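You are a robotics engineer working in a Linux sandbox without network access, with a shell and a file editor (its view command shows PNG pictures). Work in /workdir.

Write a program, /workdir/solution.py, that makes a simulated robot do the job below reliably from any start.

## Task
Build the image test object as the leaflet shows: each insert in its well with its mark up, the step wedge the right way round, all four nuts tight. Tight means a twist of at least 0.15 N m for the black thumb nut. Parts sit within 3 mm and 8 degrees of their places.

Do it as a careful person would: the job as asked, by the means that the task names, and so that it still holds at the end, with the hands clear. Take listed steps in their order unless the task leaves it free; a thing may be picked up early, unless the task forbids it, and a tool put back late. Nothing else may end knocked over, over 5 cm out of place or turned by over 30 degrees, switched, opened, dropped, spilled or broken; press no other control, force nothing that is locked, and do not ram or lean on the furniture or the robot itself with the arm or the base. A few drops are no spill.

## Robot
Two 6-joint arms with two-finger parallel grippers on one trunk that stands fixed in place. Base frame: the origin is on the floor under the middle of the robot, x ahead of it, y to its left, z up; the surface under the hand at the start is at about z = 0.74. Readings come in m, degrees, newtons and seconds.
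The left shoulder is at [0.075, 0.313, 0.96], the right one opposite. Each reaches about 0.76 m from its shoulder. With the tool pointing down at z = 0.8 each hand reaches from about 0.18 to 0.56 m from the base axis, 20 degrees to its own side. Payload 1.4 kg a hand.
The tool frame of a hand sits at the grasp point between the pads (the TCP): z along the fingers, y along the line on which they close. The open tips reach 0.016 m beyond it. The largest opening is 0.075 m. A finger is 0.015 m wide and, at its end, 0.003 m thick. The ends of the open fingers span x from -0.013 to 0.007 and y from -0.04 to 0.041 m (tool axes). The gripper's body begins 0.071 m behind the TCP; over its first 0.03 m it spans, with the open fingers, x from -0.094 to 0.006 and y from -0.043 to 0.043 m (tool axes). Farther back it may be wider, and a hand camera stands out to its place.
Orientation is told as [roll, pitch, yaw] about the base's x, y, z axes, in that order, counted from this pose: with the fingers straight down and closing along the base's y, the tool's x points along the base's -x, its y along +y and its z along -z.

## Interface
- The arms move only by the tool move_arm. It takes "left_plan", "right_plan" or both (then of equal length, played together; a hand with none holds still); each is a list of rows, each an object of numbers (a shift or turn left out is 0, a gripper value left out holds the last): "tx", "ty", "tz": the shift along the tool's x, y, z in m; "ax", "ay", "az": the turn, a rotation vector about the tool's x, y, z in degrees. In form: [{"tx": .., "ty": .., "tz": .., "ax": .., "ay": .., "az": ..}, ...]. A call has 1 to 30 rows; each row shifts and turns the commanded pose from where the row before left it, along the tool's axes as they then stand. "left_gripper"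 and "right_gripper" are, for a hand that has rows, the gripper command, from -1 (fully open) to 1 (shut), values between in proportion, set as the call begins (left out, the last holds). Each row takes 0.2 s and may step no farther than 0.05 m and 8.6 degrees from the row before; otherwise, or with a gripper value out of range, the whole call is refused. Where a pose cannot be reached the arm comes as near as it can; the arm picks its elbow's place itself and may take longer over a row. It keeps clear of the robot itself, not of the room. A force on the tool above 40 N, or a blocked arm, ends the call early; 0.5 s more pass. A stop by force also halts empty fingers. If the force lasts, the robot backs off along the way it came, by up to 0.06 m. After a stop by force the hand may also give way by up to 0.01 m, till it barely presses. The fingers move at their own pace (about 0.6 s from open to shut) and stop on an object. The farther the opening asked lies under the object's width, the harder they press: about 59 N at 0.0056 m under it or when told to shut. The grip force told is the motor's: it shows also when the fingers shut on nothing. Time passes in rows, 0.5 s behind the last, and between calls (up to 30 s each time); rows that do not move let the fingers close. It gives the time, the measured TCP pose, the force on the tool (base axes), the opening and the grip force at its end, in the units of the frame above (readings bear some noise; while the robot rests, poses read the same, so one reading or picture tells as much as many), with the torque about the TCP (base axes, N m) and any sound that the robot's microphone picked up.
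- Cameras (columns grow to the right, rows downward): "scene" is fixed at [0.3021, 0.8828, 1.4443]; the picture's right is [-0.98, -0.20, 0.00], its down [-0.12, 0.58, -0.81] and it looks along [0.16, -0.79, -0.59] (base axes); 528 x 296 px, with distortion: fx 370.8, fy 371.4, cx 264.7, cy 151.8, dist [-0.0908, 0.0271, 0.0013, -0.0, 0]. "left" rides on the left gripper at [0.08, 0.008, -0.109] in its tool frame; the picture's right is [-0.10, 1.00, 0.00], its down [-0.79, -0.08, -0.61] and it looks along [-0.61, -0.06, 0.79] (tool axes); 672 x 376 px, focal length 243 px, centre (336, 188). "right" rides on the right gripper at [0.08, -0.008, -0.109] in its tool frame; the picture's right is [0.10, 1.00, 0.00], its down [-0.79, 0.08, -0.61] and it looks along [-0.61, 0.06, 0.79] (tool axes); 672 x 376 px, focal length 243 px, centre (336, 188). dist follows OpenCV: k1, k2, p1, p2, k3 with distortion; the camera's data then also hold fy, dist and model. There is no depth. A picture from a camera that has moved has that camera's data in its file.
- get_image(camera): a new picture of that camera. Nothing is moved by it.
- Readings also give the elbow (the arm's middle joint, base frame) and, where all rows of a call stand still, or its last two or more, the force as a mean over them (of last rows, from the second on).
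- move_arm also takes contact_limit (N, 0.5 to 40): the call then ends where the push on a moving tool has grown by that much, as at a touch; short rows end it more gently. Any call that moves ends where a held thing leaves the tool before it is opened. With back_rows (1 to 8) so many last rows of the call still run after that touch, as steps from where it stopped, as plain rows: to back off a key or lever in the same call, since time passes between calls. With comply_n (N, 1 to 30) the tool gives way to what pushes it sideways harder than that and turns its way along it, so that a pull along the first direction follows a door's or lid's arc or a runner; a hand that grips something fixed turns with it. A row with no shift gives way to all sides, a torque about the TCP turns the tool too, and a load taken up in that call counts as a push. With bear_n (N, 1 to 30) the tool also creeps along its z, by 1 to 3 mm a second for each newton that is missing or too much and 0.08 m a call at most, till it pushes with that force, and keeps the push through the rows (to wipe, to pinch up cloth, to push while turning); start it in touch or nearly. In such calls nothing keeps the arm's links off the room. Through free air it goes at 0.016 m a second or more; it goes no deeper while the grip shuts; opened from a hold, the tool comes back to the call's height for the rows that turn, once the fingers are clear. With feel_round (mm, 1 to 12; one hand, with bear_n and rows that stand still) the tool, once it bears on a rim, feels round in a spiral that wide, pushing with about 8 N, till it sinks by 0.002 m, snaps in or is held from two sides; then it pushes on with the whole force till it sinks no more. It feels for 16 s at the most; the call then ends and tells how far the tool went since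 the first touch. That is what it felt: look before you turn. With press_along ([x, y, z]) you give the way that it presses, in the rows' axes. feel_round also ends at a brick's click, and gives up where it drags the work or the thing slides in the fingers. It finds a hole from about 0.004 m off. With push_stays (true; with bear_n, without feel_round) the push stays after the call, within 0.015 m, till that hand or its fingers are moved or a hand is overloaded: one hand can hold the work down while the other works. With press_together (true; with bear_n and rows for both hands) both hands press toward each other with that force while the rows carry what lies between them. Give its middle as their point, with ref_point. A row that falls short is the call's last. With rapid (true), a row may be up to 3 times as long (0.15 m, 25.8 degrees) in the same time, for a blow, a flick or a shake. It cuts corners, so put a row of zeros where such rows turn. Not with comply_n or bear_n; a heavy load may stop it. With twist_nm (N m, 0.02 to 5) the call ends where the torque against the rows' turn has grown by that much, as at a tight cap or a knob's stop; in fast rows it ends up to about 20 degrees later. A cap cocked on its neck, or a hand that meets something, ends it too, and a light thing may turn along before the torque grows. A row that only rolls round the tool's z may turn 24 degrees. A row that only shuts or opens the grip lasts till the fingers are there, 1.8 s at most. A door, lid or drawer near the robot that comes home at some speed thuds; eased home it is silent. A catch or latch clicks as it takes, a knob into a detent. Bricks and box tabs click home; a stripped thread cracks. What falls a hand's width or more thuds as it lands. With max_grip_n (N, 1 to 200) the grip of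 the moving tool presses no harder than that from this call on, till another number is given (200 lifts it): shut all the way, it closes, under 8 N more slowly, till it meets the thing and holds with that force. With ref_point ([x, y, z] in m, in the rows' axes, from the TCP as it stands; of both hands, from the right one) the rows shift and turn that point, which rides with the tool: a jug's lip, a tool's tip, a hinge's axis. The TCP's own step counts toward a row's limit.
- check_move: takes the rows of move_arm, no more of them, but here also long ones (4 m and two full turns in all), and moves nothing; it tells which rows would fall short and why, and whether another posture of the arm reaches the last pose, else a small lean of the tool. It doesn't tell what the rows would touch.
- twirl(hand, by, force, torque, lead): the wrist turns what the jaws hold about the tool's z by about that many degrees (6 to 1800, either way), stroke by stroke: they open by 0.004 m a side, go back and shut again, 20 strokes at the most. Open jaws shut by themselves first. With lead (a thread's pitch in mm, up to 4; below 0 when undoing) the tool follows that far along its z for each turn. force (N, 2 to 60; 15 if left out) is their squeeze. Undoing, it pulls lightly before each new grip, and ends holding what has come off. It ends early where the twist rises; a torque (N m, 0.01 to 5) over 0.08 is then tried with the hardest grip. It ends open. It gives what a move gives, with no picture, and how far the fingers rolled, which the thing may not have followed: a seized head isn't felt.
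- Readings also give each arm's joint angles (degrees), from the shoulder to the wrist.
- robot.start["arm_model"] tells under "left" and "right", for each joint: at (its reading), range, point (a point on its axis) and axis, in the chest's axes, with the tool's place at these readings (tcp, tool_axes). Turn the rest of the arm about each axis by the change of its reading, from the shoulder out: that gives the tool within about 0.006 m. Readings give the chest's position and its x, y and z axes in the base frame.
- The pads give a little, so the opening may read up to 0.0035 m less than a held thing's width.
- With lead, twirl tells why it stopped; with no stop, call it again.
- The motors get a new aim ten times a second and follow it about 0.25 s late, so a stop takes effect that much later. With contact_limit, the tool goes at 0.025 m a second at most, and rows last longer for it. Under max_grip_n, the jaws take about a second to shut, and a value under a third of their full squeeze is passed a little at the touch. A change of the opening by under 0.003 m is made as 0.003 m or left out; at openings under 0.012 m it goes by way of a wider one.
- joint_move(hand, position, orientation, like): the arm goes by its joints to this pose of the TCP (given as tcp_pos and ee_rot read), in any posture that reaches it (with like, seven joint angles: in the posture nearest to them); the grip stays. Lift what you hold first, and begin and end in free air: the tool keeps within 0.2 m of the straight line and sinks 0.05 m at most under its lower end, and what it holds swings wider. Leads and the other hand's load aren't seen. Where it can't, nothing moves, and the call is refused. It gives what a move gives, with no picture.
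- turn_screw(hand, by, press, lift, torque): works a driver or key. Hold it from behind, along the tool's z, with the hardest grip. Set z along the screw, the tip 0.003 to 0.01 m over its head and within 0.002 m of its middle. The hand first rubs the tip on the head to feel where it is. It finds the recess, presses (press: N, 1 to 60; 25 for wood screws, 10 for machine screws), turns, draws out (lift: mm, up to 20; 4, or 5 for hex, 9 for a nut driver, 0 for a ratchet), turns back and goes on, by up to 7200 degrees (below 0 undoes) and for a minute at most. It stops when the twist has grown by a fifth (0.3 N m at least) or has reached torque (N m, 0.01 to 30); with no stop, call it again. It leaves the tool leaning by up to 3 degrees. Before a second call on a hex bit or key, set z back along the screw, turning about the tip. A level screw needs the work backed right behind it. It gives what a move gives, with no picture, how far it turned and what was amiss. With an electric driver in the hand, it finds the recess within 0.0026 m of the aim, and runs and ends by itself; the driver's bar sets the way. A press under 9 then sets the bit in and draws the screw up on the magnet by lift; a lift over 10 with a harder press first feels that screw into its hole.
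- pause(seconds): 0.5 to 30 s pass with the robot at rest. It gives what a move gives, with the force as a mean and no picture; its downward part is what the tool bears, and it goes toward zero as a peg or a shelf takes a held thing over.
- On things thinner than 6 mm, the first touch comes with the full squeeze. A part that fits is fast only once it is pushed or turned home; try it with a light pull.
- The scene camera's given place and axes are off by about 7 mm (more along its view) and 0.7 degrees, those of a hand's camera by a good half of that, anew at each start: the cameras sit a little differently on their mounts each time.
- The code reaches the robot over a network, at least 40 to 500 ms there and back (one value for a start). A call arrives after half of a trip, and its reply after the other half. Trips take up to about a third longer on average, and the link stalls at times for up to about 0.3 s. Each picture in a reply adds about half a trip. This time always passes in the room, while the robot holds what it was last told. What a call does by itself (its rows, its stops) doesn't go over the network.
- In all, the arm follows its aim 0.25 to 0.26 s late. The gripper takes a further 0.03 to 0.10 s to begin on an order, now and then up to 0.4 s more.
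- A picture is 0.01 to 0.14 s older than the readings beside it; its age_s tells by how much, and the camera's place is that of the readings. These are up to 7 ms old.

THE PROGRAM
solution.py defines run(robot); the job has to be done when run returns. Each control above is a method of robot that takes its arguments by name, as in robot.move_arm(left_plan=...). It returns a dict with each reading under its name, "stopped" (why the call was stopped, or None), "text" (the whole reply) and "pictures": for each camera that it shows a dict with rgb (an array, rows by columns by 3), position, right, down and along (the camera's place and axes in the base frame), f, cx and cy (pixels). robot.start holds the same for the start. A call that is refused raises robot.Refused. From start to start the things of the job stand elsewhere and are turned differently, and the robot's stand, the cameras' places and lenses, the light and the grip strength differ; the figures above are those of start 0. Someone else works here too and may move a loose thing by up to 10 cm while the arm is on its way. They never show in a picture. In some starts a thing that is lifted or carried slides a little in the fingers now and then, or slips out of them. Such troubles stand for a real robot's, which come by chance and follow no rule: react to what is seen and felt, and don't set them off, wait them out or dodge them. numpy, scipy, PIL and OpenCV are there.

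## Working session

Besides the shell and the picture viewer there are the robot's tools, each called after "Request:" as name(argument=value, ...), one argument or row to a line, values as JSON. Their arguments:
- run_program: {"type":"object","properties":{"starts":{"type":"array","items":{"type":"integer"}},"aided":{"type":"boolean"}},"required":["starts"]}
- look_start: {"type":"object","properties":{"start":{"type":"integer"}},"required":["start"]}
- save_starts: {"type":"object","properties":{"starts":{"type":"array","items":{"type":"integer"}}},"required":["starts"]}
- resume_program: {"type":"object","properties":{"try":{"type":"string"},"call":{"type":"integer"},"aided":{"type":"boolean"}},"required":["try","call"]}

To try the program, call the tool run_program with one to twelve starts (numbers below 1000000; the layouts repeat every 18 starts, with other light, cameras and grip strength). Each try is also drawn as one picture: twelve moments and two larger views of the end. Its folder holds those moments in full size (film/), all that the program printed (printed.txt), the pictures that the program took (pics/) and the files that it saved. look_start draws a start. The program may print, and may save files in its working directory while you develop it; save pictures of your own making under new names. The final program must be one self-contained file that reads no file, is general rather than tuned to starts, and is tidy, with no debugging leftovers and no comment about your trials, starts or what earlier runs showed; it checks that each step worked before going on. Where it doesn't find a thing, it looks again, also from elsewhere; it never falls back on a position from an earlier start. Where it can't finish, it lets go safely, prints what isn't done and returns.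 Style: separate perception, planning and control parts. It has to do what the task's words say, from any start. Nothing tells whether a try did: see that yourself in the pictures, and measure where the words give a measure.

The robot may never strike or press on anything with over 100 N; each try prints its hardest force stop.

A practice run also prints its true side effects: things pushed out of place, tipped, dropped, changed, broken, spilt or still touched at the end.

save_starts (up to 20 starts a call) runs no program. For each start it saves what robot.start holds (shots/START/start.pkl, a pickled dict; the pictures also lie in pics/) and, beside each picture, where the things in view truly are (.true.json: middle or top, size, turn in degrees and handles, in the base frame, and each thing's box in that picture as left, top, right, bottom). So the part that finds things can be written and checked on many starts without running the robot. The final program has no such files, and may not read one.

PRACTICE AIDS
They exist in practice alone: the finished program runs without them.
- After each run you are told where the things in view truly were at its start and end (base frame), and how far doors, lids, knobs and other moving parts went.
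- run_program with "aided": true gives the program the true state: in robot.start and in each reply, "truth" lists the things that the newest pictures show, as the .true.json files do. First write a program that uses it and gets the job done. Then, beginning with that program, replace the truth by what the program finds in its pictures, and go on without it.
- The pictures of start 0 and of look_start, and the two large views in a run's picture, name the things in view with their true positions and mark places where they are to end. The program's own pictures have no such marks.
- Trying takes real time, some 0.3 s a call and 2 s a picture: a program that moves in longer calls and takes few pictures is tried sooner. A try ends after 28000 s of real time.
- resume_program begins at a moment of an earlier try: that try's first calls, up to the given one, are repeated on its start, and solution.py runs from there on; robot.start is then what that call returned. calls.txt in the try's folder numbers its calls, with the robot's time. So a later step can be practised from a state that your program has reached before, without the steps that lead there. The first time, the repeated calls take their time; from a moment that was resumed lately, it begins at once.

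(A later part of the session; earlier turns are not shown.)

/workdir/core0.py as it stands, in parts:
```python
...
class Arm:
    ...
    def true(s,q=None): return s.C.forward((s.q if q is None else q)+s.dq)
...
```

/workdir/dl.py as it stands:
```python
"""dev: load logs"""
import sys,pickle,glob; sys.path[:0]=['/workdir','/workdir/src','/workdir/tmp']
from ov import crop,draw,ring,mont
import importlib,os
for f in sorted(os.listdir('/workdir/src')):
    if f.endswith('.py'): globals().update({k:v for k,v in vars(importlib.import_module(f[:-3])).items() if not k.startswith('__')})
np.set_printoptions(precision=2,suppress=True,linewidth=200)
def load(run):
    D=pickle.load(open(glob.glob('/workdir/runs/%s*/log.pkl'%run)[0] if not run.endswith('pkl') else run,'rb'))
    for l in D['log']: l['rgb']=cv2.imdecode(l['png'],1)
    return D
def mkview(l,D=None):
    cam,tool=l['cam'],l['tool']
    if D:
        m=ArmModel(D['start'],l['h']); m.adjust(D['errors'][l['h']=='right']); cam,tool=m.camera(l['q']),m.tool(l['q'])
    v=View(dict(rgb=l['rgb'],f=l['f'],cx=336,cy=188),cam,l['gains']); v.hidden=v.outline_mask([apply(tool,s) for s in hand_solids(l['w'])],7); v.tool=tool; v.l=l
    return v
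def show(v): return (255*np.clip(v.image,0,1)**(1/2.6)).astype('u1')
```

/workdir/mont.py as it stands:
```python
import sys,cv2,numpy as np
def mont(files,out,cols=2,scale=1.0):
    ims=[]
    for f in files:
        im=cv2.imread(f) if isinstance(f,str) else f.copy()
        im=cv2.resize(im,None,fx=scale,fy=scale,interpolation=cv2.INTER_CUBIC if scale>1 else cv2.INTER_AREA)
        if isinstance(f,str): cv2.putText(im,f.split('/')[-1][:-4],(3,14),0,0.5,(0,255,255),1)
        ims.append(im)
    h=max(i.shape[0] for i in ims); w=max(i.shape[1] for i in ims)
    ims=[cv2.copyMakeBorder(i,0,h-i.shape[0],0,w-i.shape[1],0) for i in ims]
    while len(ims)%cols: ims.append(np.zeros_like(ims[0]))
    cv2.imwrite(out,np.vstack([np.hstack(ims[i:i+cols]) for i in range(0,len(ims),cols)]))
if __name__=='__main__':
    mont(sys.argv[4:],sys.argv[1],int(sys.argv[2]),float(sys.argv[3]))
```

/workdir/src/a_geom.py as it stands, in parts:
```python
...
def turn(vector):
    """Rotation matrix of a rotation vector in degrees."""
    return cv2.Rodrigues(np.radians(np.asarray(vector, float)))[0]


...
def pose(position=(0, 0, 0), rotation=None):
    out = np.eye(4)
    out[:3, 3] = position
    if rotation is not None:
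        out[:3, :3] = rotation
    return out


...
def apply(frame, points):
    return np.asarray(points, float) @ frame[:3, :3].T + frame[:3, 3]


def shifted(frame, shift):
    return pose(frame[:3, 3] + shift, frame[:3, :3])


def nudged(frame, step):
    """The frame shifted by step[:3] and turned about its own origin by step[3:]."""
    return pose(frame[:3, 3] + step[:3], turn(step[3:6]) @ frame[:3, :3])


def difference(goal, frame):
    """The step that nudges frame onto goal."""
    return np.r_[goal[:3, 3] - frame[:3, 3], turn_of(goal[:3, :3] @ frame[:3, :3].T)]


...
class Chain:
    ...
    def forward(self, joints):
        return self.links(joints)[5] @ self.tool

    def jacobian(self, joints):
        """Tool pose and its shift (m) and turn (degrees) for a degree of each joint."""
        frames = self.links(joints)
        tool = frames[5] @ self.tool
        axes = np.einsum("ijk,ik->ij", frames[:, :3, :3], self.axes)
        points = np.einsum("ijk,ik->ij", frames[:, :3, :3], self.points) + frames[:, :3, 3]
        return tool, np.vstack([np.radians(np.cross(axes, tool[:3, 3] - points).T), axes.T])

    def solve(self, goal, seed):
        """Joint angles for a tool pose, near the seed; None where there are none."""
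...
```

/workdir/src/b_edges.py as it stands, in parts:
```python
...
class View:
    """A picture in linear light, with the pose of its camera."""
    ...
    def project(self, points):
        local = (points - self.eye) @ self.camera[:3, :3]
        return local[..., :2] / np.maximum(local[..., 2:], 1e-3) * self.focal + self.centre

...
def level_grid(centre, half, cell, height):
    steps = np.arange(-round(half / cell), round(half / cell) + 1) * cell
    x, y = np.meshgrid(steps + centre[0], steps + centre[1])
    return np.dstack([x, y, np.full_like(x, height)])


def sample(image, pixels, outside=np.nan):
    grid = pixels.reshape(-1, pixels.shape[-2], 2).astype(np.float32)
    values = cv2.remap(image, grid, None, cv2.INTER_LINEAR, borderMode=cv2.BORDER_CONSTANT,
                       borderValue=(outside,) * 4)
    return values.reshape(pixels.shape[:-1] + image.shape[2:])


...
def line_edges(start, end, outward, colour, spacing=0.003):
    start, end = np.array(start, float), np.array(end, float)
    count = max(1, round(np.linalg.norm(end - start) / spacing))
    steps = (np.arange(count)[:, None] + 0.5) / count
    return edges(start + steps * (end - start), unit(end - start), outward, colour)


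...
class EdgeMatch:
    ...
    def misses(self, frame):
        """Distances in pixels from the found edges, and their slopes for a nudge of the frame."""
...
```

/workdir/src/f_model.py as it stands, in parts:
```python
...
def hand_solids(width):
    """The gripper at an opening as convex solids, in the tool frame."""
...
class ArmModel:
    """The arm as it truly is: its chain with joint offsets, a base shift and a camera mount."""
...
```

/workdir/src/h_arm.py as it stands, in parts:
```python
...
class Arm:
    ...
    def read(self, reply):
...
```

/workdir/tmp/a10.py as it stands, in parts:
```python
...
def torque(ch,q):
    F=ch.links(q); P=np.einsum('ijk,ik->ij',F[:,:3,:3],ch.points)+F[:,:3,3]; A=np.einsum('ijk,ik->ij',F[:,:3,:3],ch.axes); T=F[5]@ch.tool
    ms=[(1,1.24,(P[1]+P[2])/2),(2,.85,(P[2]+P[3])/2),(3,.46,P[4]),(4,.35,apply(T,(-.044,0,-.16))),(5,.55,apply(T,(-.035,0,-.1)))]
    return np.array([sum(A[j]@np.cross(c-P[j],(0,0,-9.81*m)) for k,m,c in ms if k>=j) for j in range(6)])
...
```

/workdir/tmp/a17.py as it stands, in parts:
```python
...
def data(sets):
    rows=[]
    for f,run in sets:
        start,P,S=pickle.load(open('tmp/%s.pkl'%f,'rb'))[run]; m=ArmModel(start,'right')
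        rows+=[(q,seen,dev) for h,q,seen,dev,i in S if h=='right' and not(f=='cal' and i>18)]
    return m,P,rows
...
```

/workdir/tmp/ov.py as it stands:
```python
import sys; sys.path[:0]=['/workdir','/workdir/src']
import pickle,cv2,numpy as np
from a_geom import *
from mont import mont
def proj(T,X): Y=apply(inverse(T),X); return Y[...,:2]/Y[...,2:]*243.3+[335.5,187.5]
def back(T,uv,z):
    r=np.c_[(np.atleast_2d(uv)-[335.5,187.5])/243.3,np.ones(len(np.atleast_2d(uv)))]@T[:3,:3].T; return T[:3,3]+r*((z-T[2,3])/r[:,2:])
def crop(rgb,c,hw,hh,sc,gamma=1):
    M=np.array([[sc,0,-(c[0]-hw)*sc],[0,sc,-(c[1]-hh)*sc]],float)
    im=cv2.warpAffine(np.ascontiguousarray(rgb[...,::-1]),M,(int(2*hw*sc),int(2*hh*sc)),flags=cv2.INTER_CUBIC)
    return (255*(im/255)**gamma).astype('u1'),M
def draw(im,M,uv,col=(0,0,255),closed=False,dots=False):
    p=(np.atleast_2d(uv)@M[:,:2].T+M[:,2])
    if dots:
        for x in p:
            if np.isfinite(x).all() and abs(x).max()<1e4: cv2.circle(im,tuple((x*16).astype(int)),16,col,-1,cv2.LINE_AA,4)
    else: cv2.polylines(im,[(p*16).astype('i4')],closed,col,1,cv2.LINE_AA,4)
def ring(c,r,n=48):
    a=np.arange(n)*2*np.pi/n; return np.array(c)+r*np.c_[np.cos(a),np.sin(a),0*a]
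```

```bash
cd /workdir; cat > tmp/a20.py <<'E'
from dl import *
exec(open('tmp/a17.py').read().split('for sets in')[0])
for sets in ((('cal2','016_start0'),('cal3','017_start0'),('cal','015_start0')),(('cal2','016_start9'),)):
  m,P,rows=data(sets); c=m.chain; JJ=[c.jacobian(r[0]) for r in rows]; TQ=[torque(c,r[0]) for r in rows]
  w=np.r_[[57.3]*3,[.3]*3]
  def ik(q,T,J,G):
        for k in range(6):
            A=J*w[:,None]; d=difference(G,T)*w
            if np.abs(d).max()<1e-5: break
            q=q+A.T@np.linalg.solve(A@A.T+1e-5*np.eye(6),d); T,J=c.jacobian(q)
        return q
  def exact(x,q,T,J,t): return ik(q,T,J,shifted(T,x[10:13]*.015))+x[:6]*2
  def exactr(x,q,T,J,t): return ik(q,T,J,nudged(T,np.r_[x[10:13]*.015,x[16:19]*2]))+x[:6]*2
  def exactf(x,q,T,J,t): return ik(q,T,J,shifted(T,x[10:13]*.015))+x[:6]*2+np.r_[0,x[16:19],x[18],0]*t*.3
  def pre(x,q,T,J,t): q=q+x[:6]*2; T,J=c.jacobian(q); return ik(q,T,J,shifted(T,x[10:13]*.015))
  for f in (exact,exactr,exactf):
    def res(x,raw=False):
        mount=nudged(m.given_mount,x[:6]*m.SPREADS[9:]); r=[]; y=x[6:]; B=pose(y[6:9]*.01,turn((y[14]*.5,y[15]*.5,0)))
        for (q,seen,dev),(T,J),t in zip(rows,JJ,TQ):
            d=difference(B@c.forward(f(y,q,T,J,t))@mount@seen,P); r.append(d if raw else d/np.hypot(2*dev,np.array([.0006]*3+[.15]*3)))
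        return np.array(r) if raw else np.r_[np.concatenate(r),x]
    r=least_squares(res,np.zeros(25)+.01,max_nfev=20); R=res(r.x,1)*np.array([1e3]*3+[1]*3); x=r.x[6:]
    print(len(rows),f.__name__,'cost %.0f'%(2*r.cost),R.std(0),'off',x[:6]*2,'p',x[10:13]*15,'shift',x[6:9]*10,'tilt',x[14:16]*.5,x[16:19],'mount',r.x[:6])
E
time ./r a20
```

```text
83 exact cost 2557 [2.43 1.73 1.56 0.31 0.39 0.18] off [ 0.02  5.37 -4.25  6.85  1.36 -0.24] p [ 7.49 -1.97 15.95] shift [ 44.04  24.9  -15.86] tilt [ 1.6  -2.28] [0. 0. 0.] mount [-0.52  0.64 -0.67 -0.37  0.63 -0.29]
83 exactr cost 2612 [2.28 1.84 1.64 0.27 0.41 0.16] off [-0.45  3.81 -4.09  7.81  1.09  0.4 ] p [ 1.15  2.51 32.65] shift [ 29.06  11.67 -35.73] tilt [ 0.77 -0.91] [ 0.2  -0.59  0.54] mount [-0.79  0.75 -1.26  0.17  0.68 -0.24]
83 exactf cost 2561 [2.52 1.57 1.94 0.21 0.34 0.18] off [ 0.18  1.14 -0.57  7.64  1.47 -0.08] p [10.31 -8.35 -2.68] shift [40.15 27.98 -4.88] tilt [ 1.34 -2.03] [ 0.88 -2.64  5.04] mount [-0.    0.59  1.1  -0.42  0.2  -0.26]
37 exact cost 73 [0.4  0.5  0.36 0.1  0.08 0.06] off [ 0.21  1.02  0.25 -1.01 -0.2   1.94] p [10.49 -6.15 -7.43] shift [ 5.12 -2.4   3.61] tilt [-0.32 -1.06] [0. 0. 0.] mount [-1.88  0.47  0.77 -0.71 -0.15  0.1 ]
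37 exactr cost 63 [0.38 0.48 0.28 0.09 0.09 0.06] off [ 0.17  0.48  0.09 -0.37 -0.17  2.08] p [ 5.35 -9.7  -4.72] shift [ 2.19 -3.72 -0.41] tilt [-0.69 -0.48] [ 0.18 -0.26  0.09] mount [-1.98  0.49  0.57 -0.64 -0.13  0.12]
37 exactf cost 54 [0.36 0.46 0.22 0.07 0.06 0.06] off [ 0.22 -0.47  0.63 -0.8  -0.1   1.94] p [ 8.96 -5.42 -4.48] shift [ 4.1  -3.19 -1.93] tilt [-0.39 -0.8 ] [0.23 0.   0.65] mount [-1.88  0.44  0.86 -0.82 -0.23  0.12]
real	0m33.172s
user	0m37.510s
sys	0m0.081s
```

View /workdir/tmp/scenes_a.png

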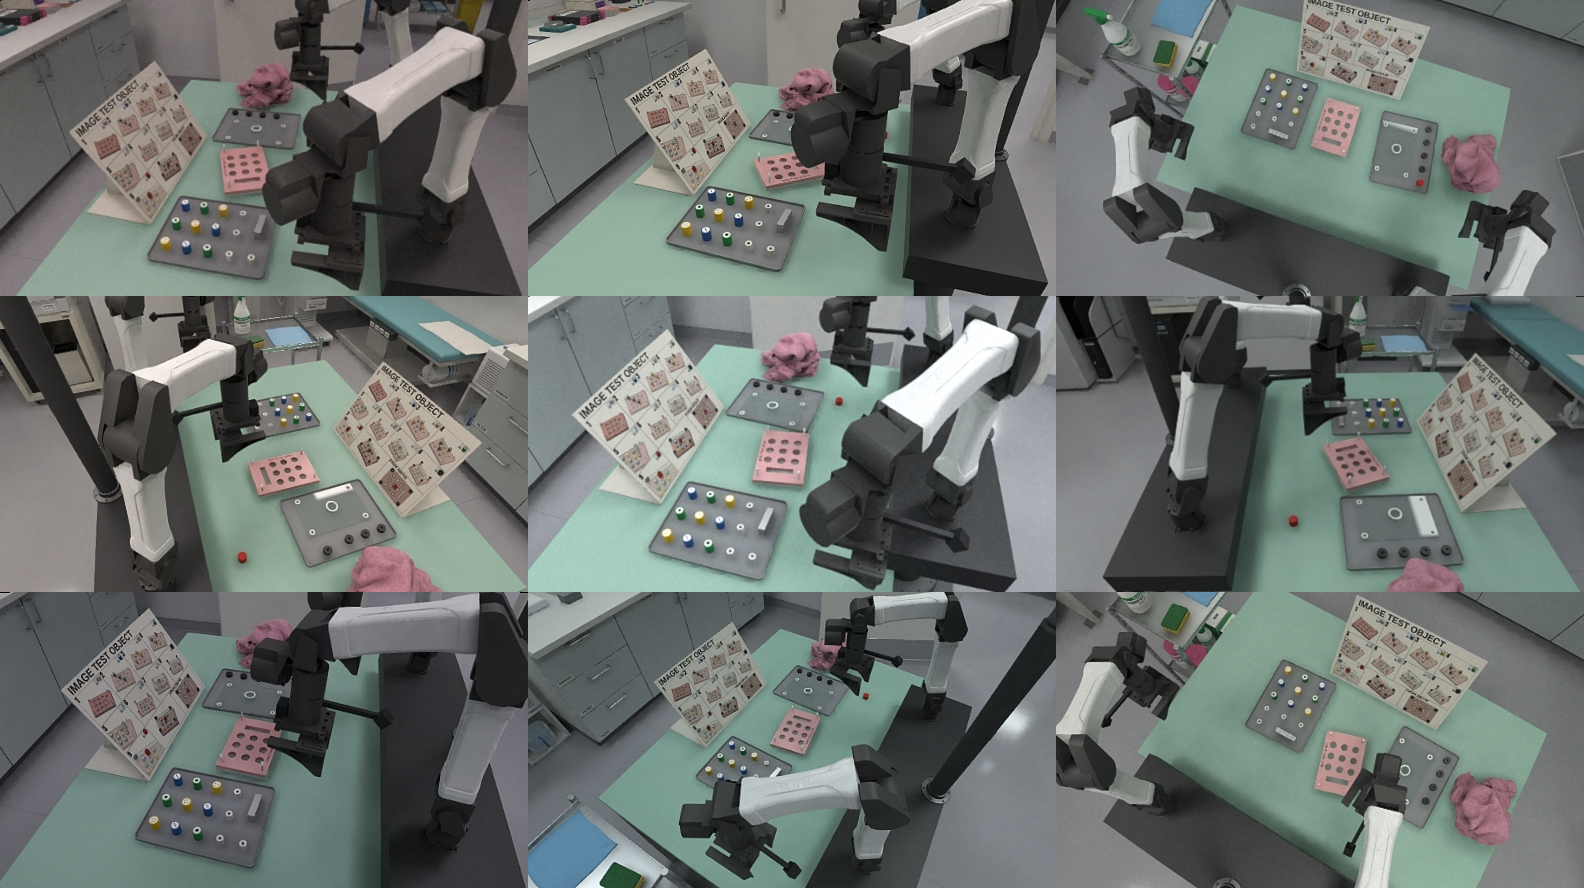

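```bash
cd /workdir; cat tmp/ov.py; python3 - <<'E'
import json,glob
for s in range(18):
    T={}
    for f in glob.glob(f'shots/{s}/pics/*.true.json'):
        d=json.load(open(f)); d=d if isinstance(d,list) else d.get('things',d)
        for t in d: T[(t['name'],str(t.get('middle') or t.get('top')))]=t
    if s==0: print(list(T.values())[0]); print(sorted({k[0] for k in T}))
    print(s,[(k[0][:9],[round(x,3) for x in (t.get('middle') or t.get('top'))[:2]],t.get('turn')) for k,t in T.items() if not any(w in k[0] for w in ('fibre','speck','mass','spacer'))])
E
```

```text
import sys; sys.path[:0]=['/workdir','/workdir/src']
import pickle,cv2,numpy as np
from a_geom import *
from mont import mont
def proj(T,X): Y=apply(inverse(T),X); return Y[...,:2]/Y[...,2:]*243.3+[335.5,187.5]
def back(T,uv,z):
    r=np.c_[(np.atleast_2d(uv)-[335.5,187.5])/243.3,np.ones(len(np.atleast_2d(uv)))]@T[:3,:3].T; return T[:3,3]+r*((z-T[2,3])/r[:,2:])
def crop(rgb,c,hw,hh,sc,gamma=1):
    M=np.array([[sc,0,-(c[0]-hw)*sc],[0,sc,-(c[1]-hh)*sc]],float)
    im=cv2.warpAffine(np.ascontiguousarray(rgb[...,::-1]),M,(int(2*hw*sc),int(2*hh*sc)),flags=cv2.INTER_CUBIC)
    return (255*(im/255)**gamma).astype('u1'),M
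def draw(im,M,uv,col=(0,0,255),closed=False,dots=False):
    p=(np.atleast_2d(uv)@M[:,:2].T+M[:,2])
    if dots:
        for x in p:
            if np.isfinite(x).all() and abs(x).max()<1e4: cv2.circle(im,tuple((x*16).astype(int)),16,col,-1,cv2.LINE_AA,4)
    else: cv2.polylines(im,[(p*16).astype('i4')],closed,col,1,cv2.LINE_AA,4)
def ring(c,r,n=48):
    a=np.arange(n)*2*np.pi/n; return np.array(c)+r*np.c_[np.cos(a),np.sin(a),0*a]
{'name': 'pink insert plate', 'centre': [0.534, 0.039, 0.766], 'size': [0.2, 0.135, 0.051], 'yaw': 111.0, 'tilt': 0, 'foot_top_z': [0.74, 0.791], 'box': [75, 226, 182, 306]}
['blue fibre insert', 'clear cover plate', 'green mass insert', 'pink insert plate', 'red contrast plug', 'step wedge', 'white spacer', 'yellow speck insert']Traceback (most recent call last):
  File "<stdin>", line 8, in <module>
TypeError: 'NoneType' object is not subscriptable
```

```bash
cd /workdir; python3 - <<'E'
import json,glob,pickle,numpy as np
for s in range(18):
    T={}
    for f in glob.glob(f'shots/{s}/pics/*.true.json'):
        d=json.load(open(f)); d=d if isinstance(d,list) else d.get('things',d)
        for t in d: T[(t['name'],str(t['centre']))]=t
    S=pickle.load(open(f'shots/{s}/start.pkl','rb'))
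    print(s,[(k[0][:5],*[round(x,3) for x in t['centre'][:2]],round(t['yaw'])) for k,t in T.items() if not any(w in k[0] for w in ('fibre','speck','mass','spacer'))],np.round(S['left_tcp_pos'],2),np.round(S['right_tcp_pos'],2))
E
grep -h -i "plug\|nut" runs/013*/*.txt | head; ls runs/013*/ ; sed -n 1,200p core0.py | grep -n "def " 
```

```text
0 [('pink ', 0.534, 0.039, 111), ('step ', 0.441, 0.254, 0), ('clear', 0.545, -0.176, 0), ('red c', 0.282, -0.231, 0)] [0.23 0.49 0.96] [ 0.32 -0.1   0.96]
1 [('pink ', 0.485, 0.086, -144), ('step ', 0.441, 0.304, 0), ('clear', 0.54, -0.125, -2), ('red c', 0.243, -0.199, -148)] [0.21 0.52 0.99] [ 0.27 -0.02  0.96]
2 [('pink ', 0.537, 0.061, -179), ('step ', 0.441, 0.254, 0), ('clear', 0.529, -0.175, 5), ('red c', 0.436, -0.292, -85), ('black', 0.643, -0.273, -85), ('black', 0.591, -0.277, -85)] [0.24 0.49 0.96] [ 0.28 -0.43  0.96]
3 [('pink ', 0.456, -0.005, 179), ('step ', 0.441, 0.254, 0), ('clear', 0.545, -0.176, 0), ('red c', 0.253, -0.242, 144)] [0.24 0.49 0.99] [ 0.26 -0.08  1.  ]
4 [('pink ', 0.463, 0.134, 98), ('step ', 0.441, 0.354, 0), ('clear', 0.556, -0.079, -4), ('red c', 0.35, -0.17, -40)] [0.19 0.52 0.96] [ 0.27 -0.02  0.96]
5 [('pink ', 0.462, -0.017, 108), ('step ', 0.441, 0.204, 0), ('clear', 0.545, -0.226, 0), ('red c', 0.282, -0.229, 0)] [0.25 0.48 1.  ] [ 0.32 -0.08  0.96]
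6 [('pink ', 0.504, 0.044, -93), ('step ', 0.446, 0.243, -1), ('clear', 0.561, -0.168, -1), ('red c', 0.33, -0.184, 27)] [0.31 0.24 0.96] [ 0.26 -0.07  0.99]
7 [('pink ', 0.478, -0.064, -81), ('step ', 0.441, 0.154, 0), ('clear', 0.545, -0.276, 0), ('red c', 0.319, -0.384, 58)] [0.27 0.45 0.96] [ 0.29 -0.16  1.  ]
8 [('pink ', 0.457, -0.084, -162), ('step ', 0.446, 0.123, 4), ('clear', 0.545, -0.276, 0), ('red c', 0.304, -0.333, -118)] [0.28 0.45 0.96] [ 0.34 -0.2   0.96]
9 [('pink ', 0.467, -0.003, -78), ('step ', 0.441, 0.204, 0), ('clear', 0.551, -0.211, -2), ('red c', 0.444, -0.315, -92)] [0.25 0.48 0.98] [ 0.31 -0.11  0.96]
10 [('pink ', 0.45, -0.059, 86), ('step ', 0.441, 0.154, 0), ('clear', 0.55, -0.277, 3), ('red c', 0.323, -0.352, -147)] [0.27 0.46 0.96] [ 0.3  -0.14  0.96]
11 [('pink ', 0.472, 0.034, -105), ('step ', 0.441, 0.254, 0), ('clear', 0.545, -0.176, 0), ('red c', 0.345, -0.203, 143)] [0.23 0.5  0.96] [ 0.32 -0.11  0.96]
12 [('pink ', 0.477, 0.081, 33), ('step ', 0.441, 0.301, 0), ('clear', 0.545, -0.126, 0), ('red c', 0.42, -0.255, 78), ('black', 0.649, -0.234, -90)] [0.22 0.51 0.96] [ 0.29 -0.41  0.96]
13 [('pink ', 0.485, 0.04, -101), ('step ', 0.437, 0.255, -2), ('clear', 0.545, -0.176, 0), ('red c', 0.357, -0.199, -97)] [0.35 0.28 0.96] [ 0.32 -0.09  0.96]
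14 [('pink ', 0.454, -0.053, 90), ('step ', 0.441, 0.154, 0), ('clear', 0.545, -0.276, 0), ('red c', 0.392, -0.306, -173)] [0.27 0.46 0.96] [ 0.3  -0.14  0.96]
15 [('pink ', 0.494, -0.076, -93), ('step ', 0.441, 0.154, 0), ('clear', 0.545, -0.281, -3), ('red c', 0.307, -0.36, -179)] [0.27 0.45 1.02] [ 0.3  -0.15  1.02]
16 [('pink ', 0.508, 0.04, -106), ('step ', 0.445, 0.246, 1), ('clear', 0.545, -0.176, 0), ('red c', 0.33, -0.315, 53)] [0.24 0.49 0.96] [ 0.27 -0.06  0.96]
17 [('pink ', 0.491, 0.016, 161), ('step ', 0.441, 0.204, 0), ('clear', 0.537, -0.2, 0), ('red c', 0.357, -0.276, 29)] [0.37 0.22 0.96] [ 0.32 -0.1   0.96]
calls.txt
film
film.png
log.pkl
pics
printed.txt
solution.py
state.pkl
8:    def __init__(s,robot,h):
13:    def read(s,d):
19:    def true(s,q=None): return s.C.forward((s.q if q is None else q)+s.dq)
20:    def az(s,p): return bearing(np.array(p)[:2]-s.base[:2])
21:    def ik(s,T,seed=None):
30:    def ff(s,qs,relax=True):
36:    def sync(s):
41:    def play(s,qs,grip=None,ff=True,relax=True,**kw):
53:    def fine(s,T,step=0.003,**kw):
55:    def jpath(s,q,q0=None,step=0.033,ang=5.5):
62:    def lpath(s,T,q0=None,step=0.02,ang=5):
68:    def goq(s,q,**kw): return s.play(s.jpath(np.array(q,float)),**kw)
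69:    def go(s,T,**kw):
71:    def line(s,T,step=0.02,ang=5,**kw): return s.play(s.lpath(T,step=step,ang=ang),**kw)
72:    def grip(s,w,**kw): return s.play([s.qc],grip=np.clip(1-2*w/0.075,-1,1),**kw)
73:    def look(s,tag=''):
76:    def see_plate(s,P,coarse=True,tag='plate',keep=True):
85:    def calibrate(s):
88:        def un(x): return x[:6],nudged(s.mount0,x[6:12]*np.array([1e-3]*3+[1]*3)),{e:flat_pose(P0[e][0]+x[12+3*i]*1e-3,P0[e][1]+x[13+3*i]*1e-3,TOP,P0[e][2]+x[14+3*i]) for i,e in enumerate(eps)}
89:        def res(x):
94:    def view_pose(s,c,yaw,tilt,h):
97:    def selfcal(s,P):
104:    def park(s): s.goq([-20,15,90,70,90,0])
105:    def show(s,tag=''): print(tag,'t',s.d['clock'],'true',s.true()[:3,3]*1e3,'cmd-true',difference(s.true(s.qc),s.true())*np.array([1e3]*3+[1]*3),'F',s.F,'T',s.d[s.h+'_wrist_torque'],'w',s.w,s.d[s.h+'_gripper_force'],s.d['stopped'])
106:def truth(T,name): return [t for t in T if name in t['name']]
107:def plate_truth(T):
109:def save(*arms): pickle.dump([l for a in arms for l in a.log],open('log.pkl','wb'))
111:def dither(A,T):
113:def near(A,name,p):
117:def resync(A): A.cmd=A.reading.copy(); A.qc=A.q.copy()
122:def view(A,l=None):
125:    def __init__(s,A,G,W): s.A,s.G,s.W=A,G,W
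126:    def rel(s): D=inverse(s.W)@s.A.true()@s.G; return np.r_[D[:3,3]*1e3]
127:    def at(s,x,y,z,rx=0,ry=0,rz=0): return s.W@pose(np.array([x,y,z])*1e-3,turn((rx,ry,rz)))@inverse(s.G)
128:    def path(s,pts):
132:    def spiral(s,x,y,z,r0=2,r1=9,n=21):
135:def touchcal(A,P):
138:def state(A): return {k:v for k,v in A.__dict__.items() if k not in('r','log')}
```

```bash
cd /workdir; python3 - <<'E'
import json,glob,pickle,numpy as np
for s in range(18):
    T={}
    for f in glob.glob(f'shots/{s}/pics/*.true.json'):
        d=json.load(open(f)); d=d if isinstance(d,list) else d.get('things',d)
        for t in d: T[(t['name'],str(t['centre']))]=t
    print(s,' '.join('%s%d/%d'%(k[0][0],t['yaw'],t['tilt']) for k,t in T.items() if any(w in k[0] for w in ('fibre','speck','mass'))))
E
cat mont.py; cat > tmp/b1.py <<'E'
from dl import *
D=load('014_start4'); ims=[]
for l in D['log']:
    v=mkview(l,D)
    for t in l['truth'] or []:
        if any(w in t['name'] for w in ('fibre','speck','mass')):
            p=np.array(t['centre'])+.014*UP; r=np.linalg.norm(p-v.eye)
            if r<.21 and len(ims)<24:
                g=level_grid(p,.022,.00025,p[2]); c=sample(l['rgb'].astype('f4'),v.project(g),0); ims.append(c[::-1,:,::-1].astype('u1'))
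print(len(ims)); cv2.imwrite('tmp/m.png',np.vstack([np.hstack(ims[i:i+6]) for i in range(0,len(ims)//6*6,6)]))
E
./r b1; ls pics runs | head -40
```

```text
0 b-90/0 y-90/0 g-90/0 g-90/0 b-90/0 y-90/0 y-90/0 g-90/0 b-90/0
1 b-90/0 y-90/0 g-90/0 g-90/0 b-90/0 y-90/0 y-90/0 g-90/0 b-90/0
2 b-90/0 y-90/0 g-90/0 g-90/0 b-90/0 y-90/0 y-90/0 g-90/0 b-90/0
3 b-90/0 y-90/0 g-90/0 g-90/0 b-90/0 y-90/0 y-90/0 g-90/0 b-90/0
4 b-90/0 y-90/0 g-90/0 g-90/0 b-90/0 y-90/0 y-90/0 g-90/0 b-90/0
5 b-90/0 y-90/0 g-90/0 g-90/0 b-90/0 y-90/0 y-90/0 g-90/0 b-90/0
6 b-91/0 y-91/0 g-91/0 g-91/0 b-91/0 y-91/0 y-91/0 g-91/0 b-91/0
7 b-90/0 y-90/0 g-90/0 g-90/0 b-90/0 y-90/0 y-90/0 g-90/0 b-90/0
8 b-86/0 y-86/0 g-86/0 g-86/0 b-86/0 y-86/0 y-86/0 g-86/0 b-86/0
9 b-90/0 y-90/0 g-90/0 g-90/0 b-90/0 y-90/0 y-90/0 g-90/0 b-90/0
10 b-90/0 y-90/0 g-90/0 g-90/0 b-90/0 y-90/0 y-90/0 g-90/0 b-90/0
11 b-90/0 y-90/0 g-90/0 g-90/0 b-90/0 y-90/0 y-90/0 g-90/0 b-90/0
12 b-90/0 y-90/0 g-90/0 g-90/0 b-90/0 y-90/0 y-90/0 g-90/0 b-90/0
13 b-92/0 y-92/0 g-92/0 g-92/0 b-92/0 y-92/0 y-92/0 g-92/0 b-92/0
14 b-90/0 y-90/0 g-90/0 g-90/0 b-90/0 y-90/0 y-90/0 g-90/0 b-90/0
15 b-90/0 y-90/0 g-90/0 g-90/0 b-90/0 y-90/0 y-90/0 g-90/0 b-90/0
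16 b-89/0 y-89/0 g-89/0 g-89/0 b-89/0 y-89/0 y-89/0 g-89/0 b-89/0
17 b-90/0 y-90/0 g-90/0 g-90/0 b-90/0 y-90/0 y-90/0 g-90/0 b-90/0
import sys,cv2,numpy as np
def mont(files,out,cols=2,scale=1.0):
    ims=[]
    for f in files:
        im=cv2.imread(f) if isinstance(f,str) else f.copy()
        im=cv2.resize(im,None,fx=scale,fy=scale,interpolation=cv2.INTER_CUBIC if scale>1 else cv2.INTER_AREA)
        if isinstance(f,str): cv2.putText(im,f.split('/')[-1][:-4],(3,14),0,0.5,(0,255,255),1)
        ims.append(im)
    h=max(i.shape[0] for i in ims); w=max(i.shape[1] for i in ims)
    ims=[cv2.copyMakeBorder(i,0,h-i.shape[0],0,w-i.shape[1],0) for i in ims]
    while len(ims)%cols: ims.append(np.zeros_like(ims[0]))
    cv2.imwrite(out,np.vstack([np.hstack(ims[i:i+cols]) for i in range(0,len(ims),cols)]))
if __name__=='__main__':
    mont(sys.argv[4:],sys.argv[1],int(sys.argv[2]),float(sys.argv[3]))
2
pics:

runs:
002_start1
003_start0
004_start0
005_start3
006_start3
007_start3
008_start3
009_start3
010_start3
011_start3
012_start3
013_start3
014_start12
014_start4
014_start5
014_start7
015_start0
016_start0
016_start9
017_start0Traceback (most recent call last):
  File "<string>", line 1, in <module>
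    import sys; sys.path.insert(0,'/workdir'); sys.argv=sys.argv[1:]; exec(open('tmp/'+sys.argv[0]+'.py').read())
                                                                      ~~~~^^^^^^^^^^^^^^^^^^^^^^^^^^^^^^^^^^^^^^^
  File "<string>", line 10, in <module>
    return _nx.concatenate(arrs, 0, dtype=dtype, casting=casting)
           ~~~~~~~~~~~~~~~^^^^^^^^^^^^^^^^^^^^^^^^^^^^^^^^^^^^^^^
ValueError: need at least one array to concatenate
```

View /workdir/tmp/m.png

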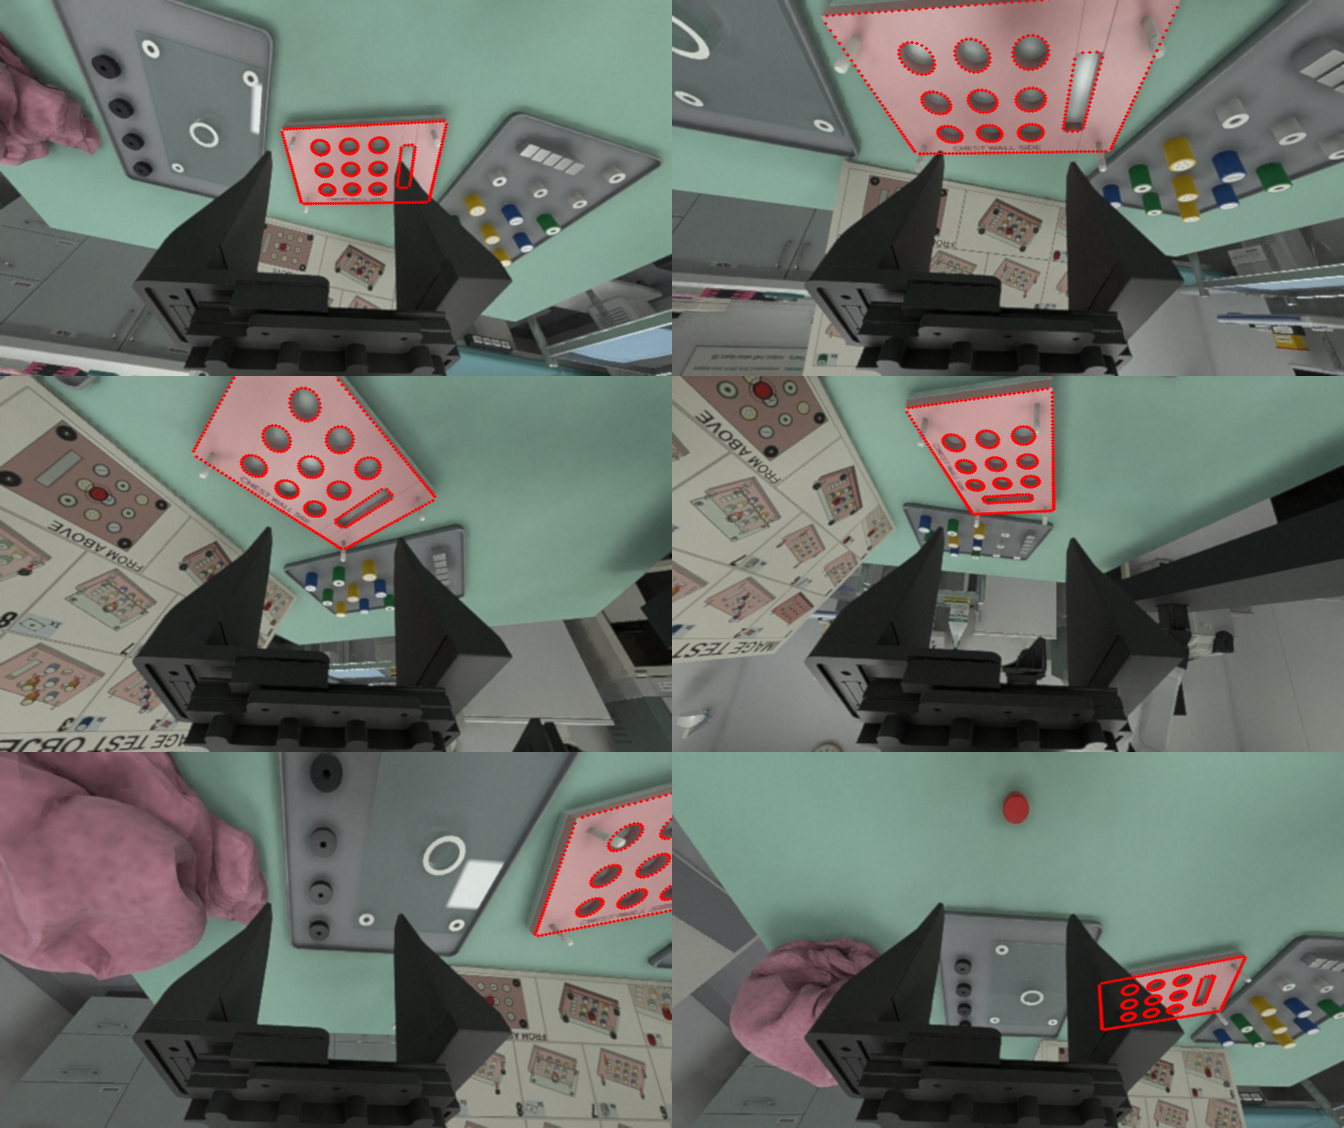

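```bash
cd /workdir; cat > tmp/b1.py <<'E'
from dl import *
c=[]
for run in ('014_start4','014_start5','014_start7','014_start12','015_start0'):
  D=load(run)
  for l in D['log']:
    v=mkview(l,D)
    for t in l['truth'] or []:
        if any(w in t['name'] for w in ('fibre','speck','mass')):
            p=np.array(t['centre'])+.014*UP; r=np.linalg.norm(p-v.eye); uv=v.project(p)
            if 20<uv[0]<650 and 20<uv[1]<300 and not v.hidden[int(uv[1]),int(uv[0])]:
                g=level_grid(p,.028,.0003,p[2]); im=sample(l['rgb'].astype('f4'),v.project(g),0); c.append((r*r/(v.eye[2]-p[2]),t['name'],im[::-1,:,::-1].astype('u1')))
c.sort(key=lambda e:e[0]); rows=[np.hstack([e[2] for e in c if w in e[1]][:6]) for w in ('fibre','speck','mass')]
cv2.imwrite('tmp/m.png',np.vstack(rows))
E
./r b1
```

```text
(no output)
```

View /workdir/tmp/m.png

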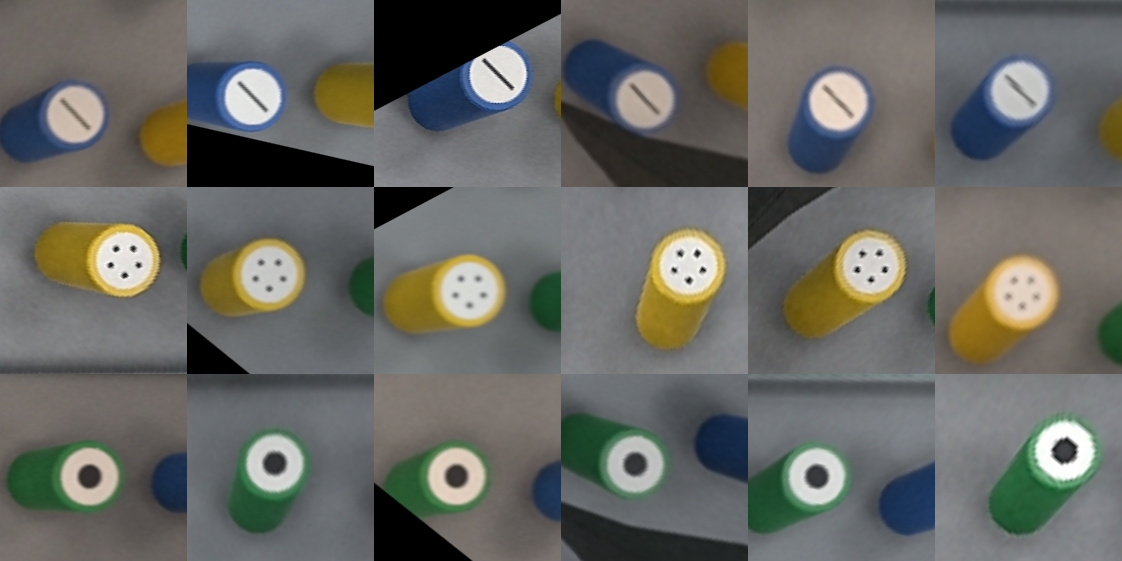

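```bash
cd /workdir
cat tmp/tips.py | head -30; cat > tmp/b2.py <<'E'
from dl import *
ims=[]
for s in (0,3,7,9):
  S=pickle.load(open(f'shots/{s}/start.pkl','rb'))
  for h in ('left','right'):
    m=ArmModel(S,h); p=S['pictures'][h]; v=View(p,m.given_mount); w=S[h+'_grip_width']; row=[]
    for side in (-1,1):
        c=v.project(np.array([0,side*(w/2+.004),.002])); im,M=crop(p['rgb'],c,26,36,5,.7)
        for sol in hand_solids(w)[1:]:
            if sol[0,1]*side>0: draw(im,M,v.project(sol),dots=True)
        row.append(im)
    ims.append(np.hstack(row))
mont(ims[:6],'tmp/m.png',3)
E
./r b2
```

```text
import sys; sys.path.insert(0,'/workdir')
import pickle
from vis import *
from mont import mont
np.set_printoptions(precision=1,suppress=True,linewidth=200,floatmode='fixed',sign=' ')
ims=[]
for i in range(18):
    d=pickle.load(open(f'shots/{i}/start.pkl','rb'))
    for h in ('left','right'):
        cam=Cam(d['pictures'][h]); p,R=np.array(d[h+'_tcp_pos']),rpy(*d[h+'_ee_rot'])
        if i<6: print(i,h,R.T@(cam.c-p)*1e3,(R.T@cam.R)[:,2]*100,cam.f)
        if i<6:
            im=cv2.resize(d['pictures'][h]['rgb'][135:235,240:440,::-1],None,fx=2.6,fy=2.6,interpolation=cv2.INTER_CUBIC); im=np.clip(255*(im/255)**0.6,0,255).astype('u1')
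            for x in (0.007,-0.007):
              for y in (-.0375,.0375):
                for z in (0.016,0):
                    u=(cam.proj(p+R@[x,y,z])-[240,135]+.5)*2.6; cv2.circle(im,tuple(u.astype(int)),2,(0,0,255) if x>0 else (255,0,0),-1)
            ims.append(im)
mont(ims,'tmp/m.png',3)
```

View /workdir/tmp/m.png

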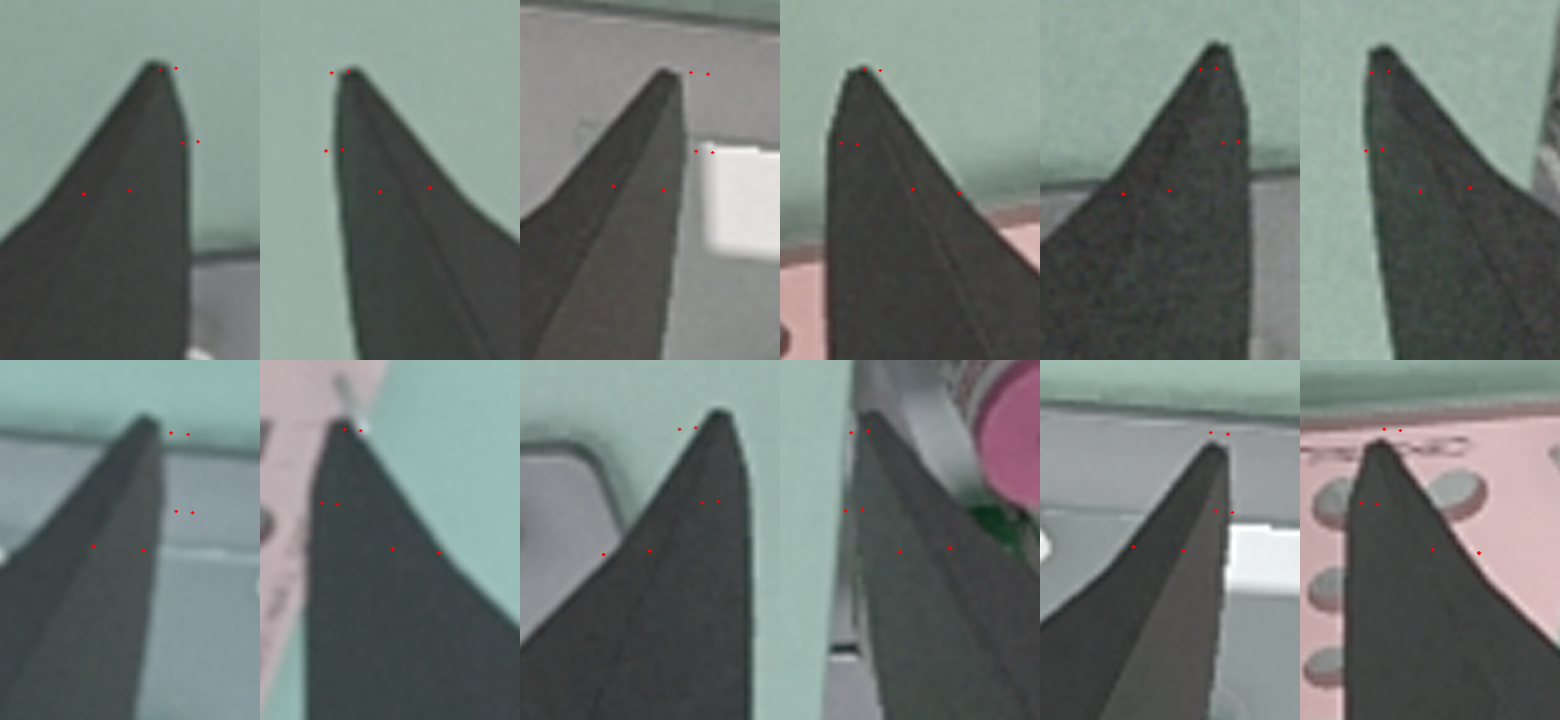

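```bash
cd /workdir; cat > tmp/b3.py <<'E'
from dl import *
V=[]
for s in range(18):
  S=pickle.load(open(f'shots/{s}/start.pkl','rb'))
  for h in ('left','right'):
    m=ArmModel(S,h); V.append((View(S['pictures'][h],m.given_mount),S[h+'_grip_width']))
def shape(p,w):
    rows=[]
    for s in (1,-1):
        P=lambda x,y,z:(x/1e3,s*(w/2+y/1e3),z/1e3)
        rows+=[line_edges(P(6,p[0],14),P(6,p[1],-4),(0,s,0),BLACK,.0015),line_edges(P(4,p[2],16),P(-3,p[3],16),(0,-s,0),BLACK,.0015),line_edges(P(-8,p[4],12.5),P(-24,p[5],-8),(0,-s,0),BLACK,.003),line_edges(P(6,.5,p[6]),P(6,1.5,p[6]),(0,0,1),BLACK,.0003)]
    return np.vstack(rows)
p=np.array([2.5,6,0,0,0,0,16.]); poses=[np.eye(4)]*36
for it in range(5):
    F=[Fit([v],lambda e:shape(p,w),np.eye(4),[.0025]*3+[.4]*3,(12,9,6,4,2.5,2),start=T) for (v,w),T in zip(V,poses)]; poses=[f.pose for f in F]
    D=np.array([difference(T,np.eye(4)) for T in poses]); print(p,'q',np.mean([f.quality for f in F]),min(f.quality for f in F),'mean',D.mean(0)*[1e3,1e3,1e3,1,1,1],'sd',D.std(0)*[1e3,1e3,1e3,1,1,1])
    def res(x):
        r=[]
        for f,(v,w) in zip(F,V):
            m=f.matches[0]; m.local=shape(x,w)[:,:3]; r.append(m.misses(nudged(f.pose,-D.mean(0)*.0))[0]*(m.strength>.05))
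        return np.concatenate(r)
    p=least_squares(res,p,loss='soft_l1',f_scale=.3).x
print(F[0].deviation*[1e3,1e3,1e3,1,1,1],np.std(res(p)))
ims=[]
for i in (0,1,6,7,14,15):
    v,w=V[i]; im,M=crop(show(v),v.project(apply(F[i].pose,[0,0,.003])),90,32,4,.7); draw(im,M,v.project(apply(F[i].pose,shape(p,w)[:,:3])),dots=True); ims.append(im)
mont(ims,'tmp/m.png',2)
E
./r b3
```

```text
[ 2.5  6.   0.   0.   0.   0.  16. ] q 0.7878352490421456 0.6724137931034483 mean [ 1.47 -2.08 -0.09  0.01  0.13  0.  ] sd [3.75 2.2  4.5  0.15 0.04 0.14]
[ 2.71  5.94  0.14  0.07 -0.17 -0.16 14.73] q 0.9152298850574712 0.7758620689655172 mean [ 1.46 -2.08 -0.08  0.    0.04  0.  ] sd [3.76 2.2  4.61 0.15 0.05 0.17]
[ 2.73  5.93  0.15  0.09 -0.17 -0.17 14.73] q 0.9137931034482758 0.7931034482758621 mean [ 1.46 -2.08 -0.08  0.    0.02  0.  ] sd [3.76 2.2  4.61 0.15 0.06 0.17]
[ 2.74  5.93  0.15  0.09 -0.17 -0.18 14.74] q 0.9118773946360155 0.8103448275862069 mean [ 1.46 -2.08 -0.09  0.    0.01  0.  ] sd [3.76 2.21 4.62 0.15 0.06 0.18]
[ 2.74  5.93  0.16  0.08 -0.18 -0.18 14.73] q 0.9171455938697319 0.7758620689655172 mean [ 1.46 -2.08 -0.07 -0.    0.01 -0.01] sd [3.76 2.21 4.61 0.15 0.07 0.18]
[0.1  0.13 0.23 0.28 0.36 0.24] 0.20520772438668278
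```

View /workdir/tmp/m.png

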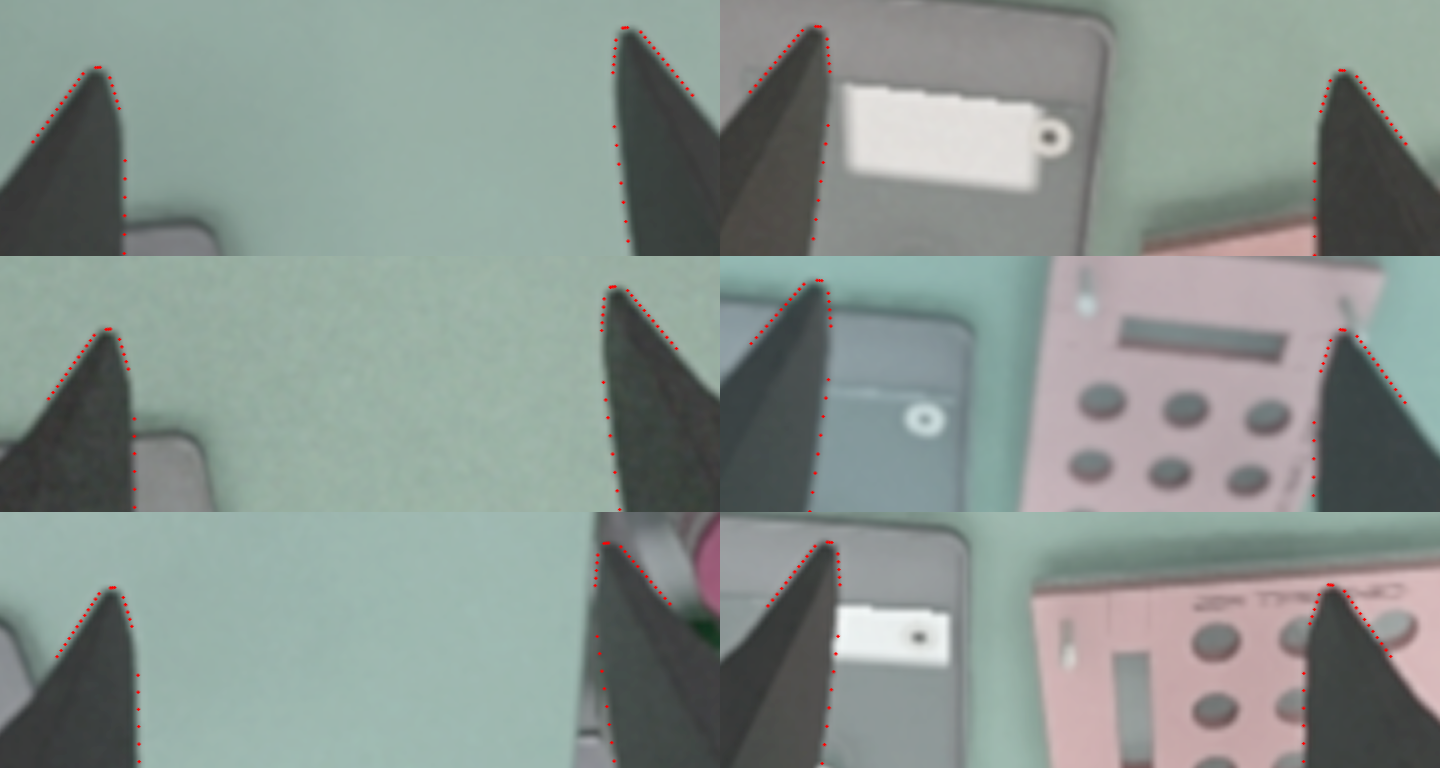

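```bash
cd /workdir
ls runs/013_start3/pics | head -30; cat > tmp/b4.py <<'E'
from dl import *
import glob
fs=sorted(glob.glob('runs/013_start3/pics/*right.png')); ims=[]
for f in fs[-8:]:
    im,M=crop(cv2.imread(f)[...,::-1],(345,160),55,50,3.5,.55); cv2.putText(im,f[-13:-4],(3,14),0,.5,(0,255,255)); ims.append(im)
mont(ims,'tmp/m.png',4)
E
./r b4
```

```text
000_left.json
000_left.png
000_right.json
000_right.png
000_scene.json
000_scene.png
006_right.json
006_right.png
008_right.json
008_right.png
011_right.json
011_right.png
013_right.json
013_right.png
016_right.json
016_right.png
018_right.json
018_right.png
021_right.json
021_right.png
023_right.json
023_right.png
030_right.json
030_right.png
032_right.json
032_right.png
035_right.json
035_right.png
037_right.json
037_right.png
```

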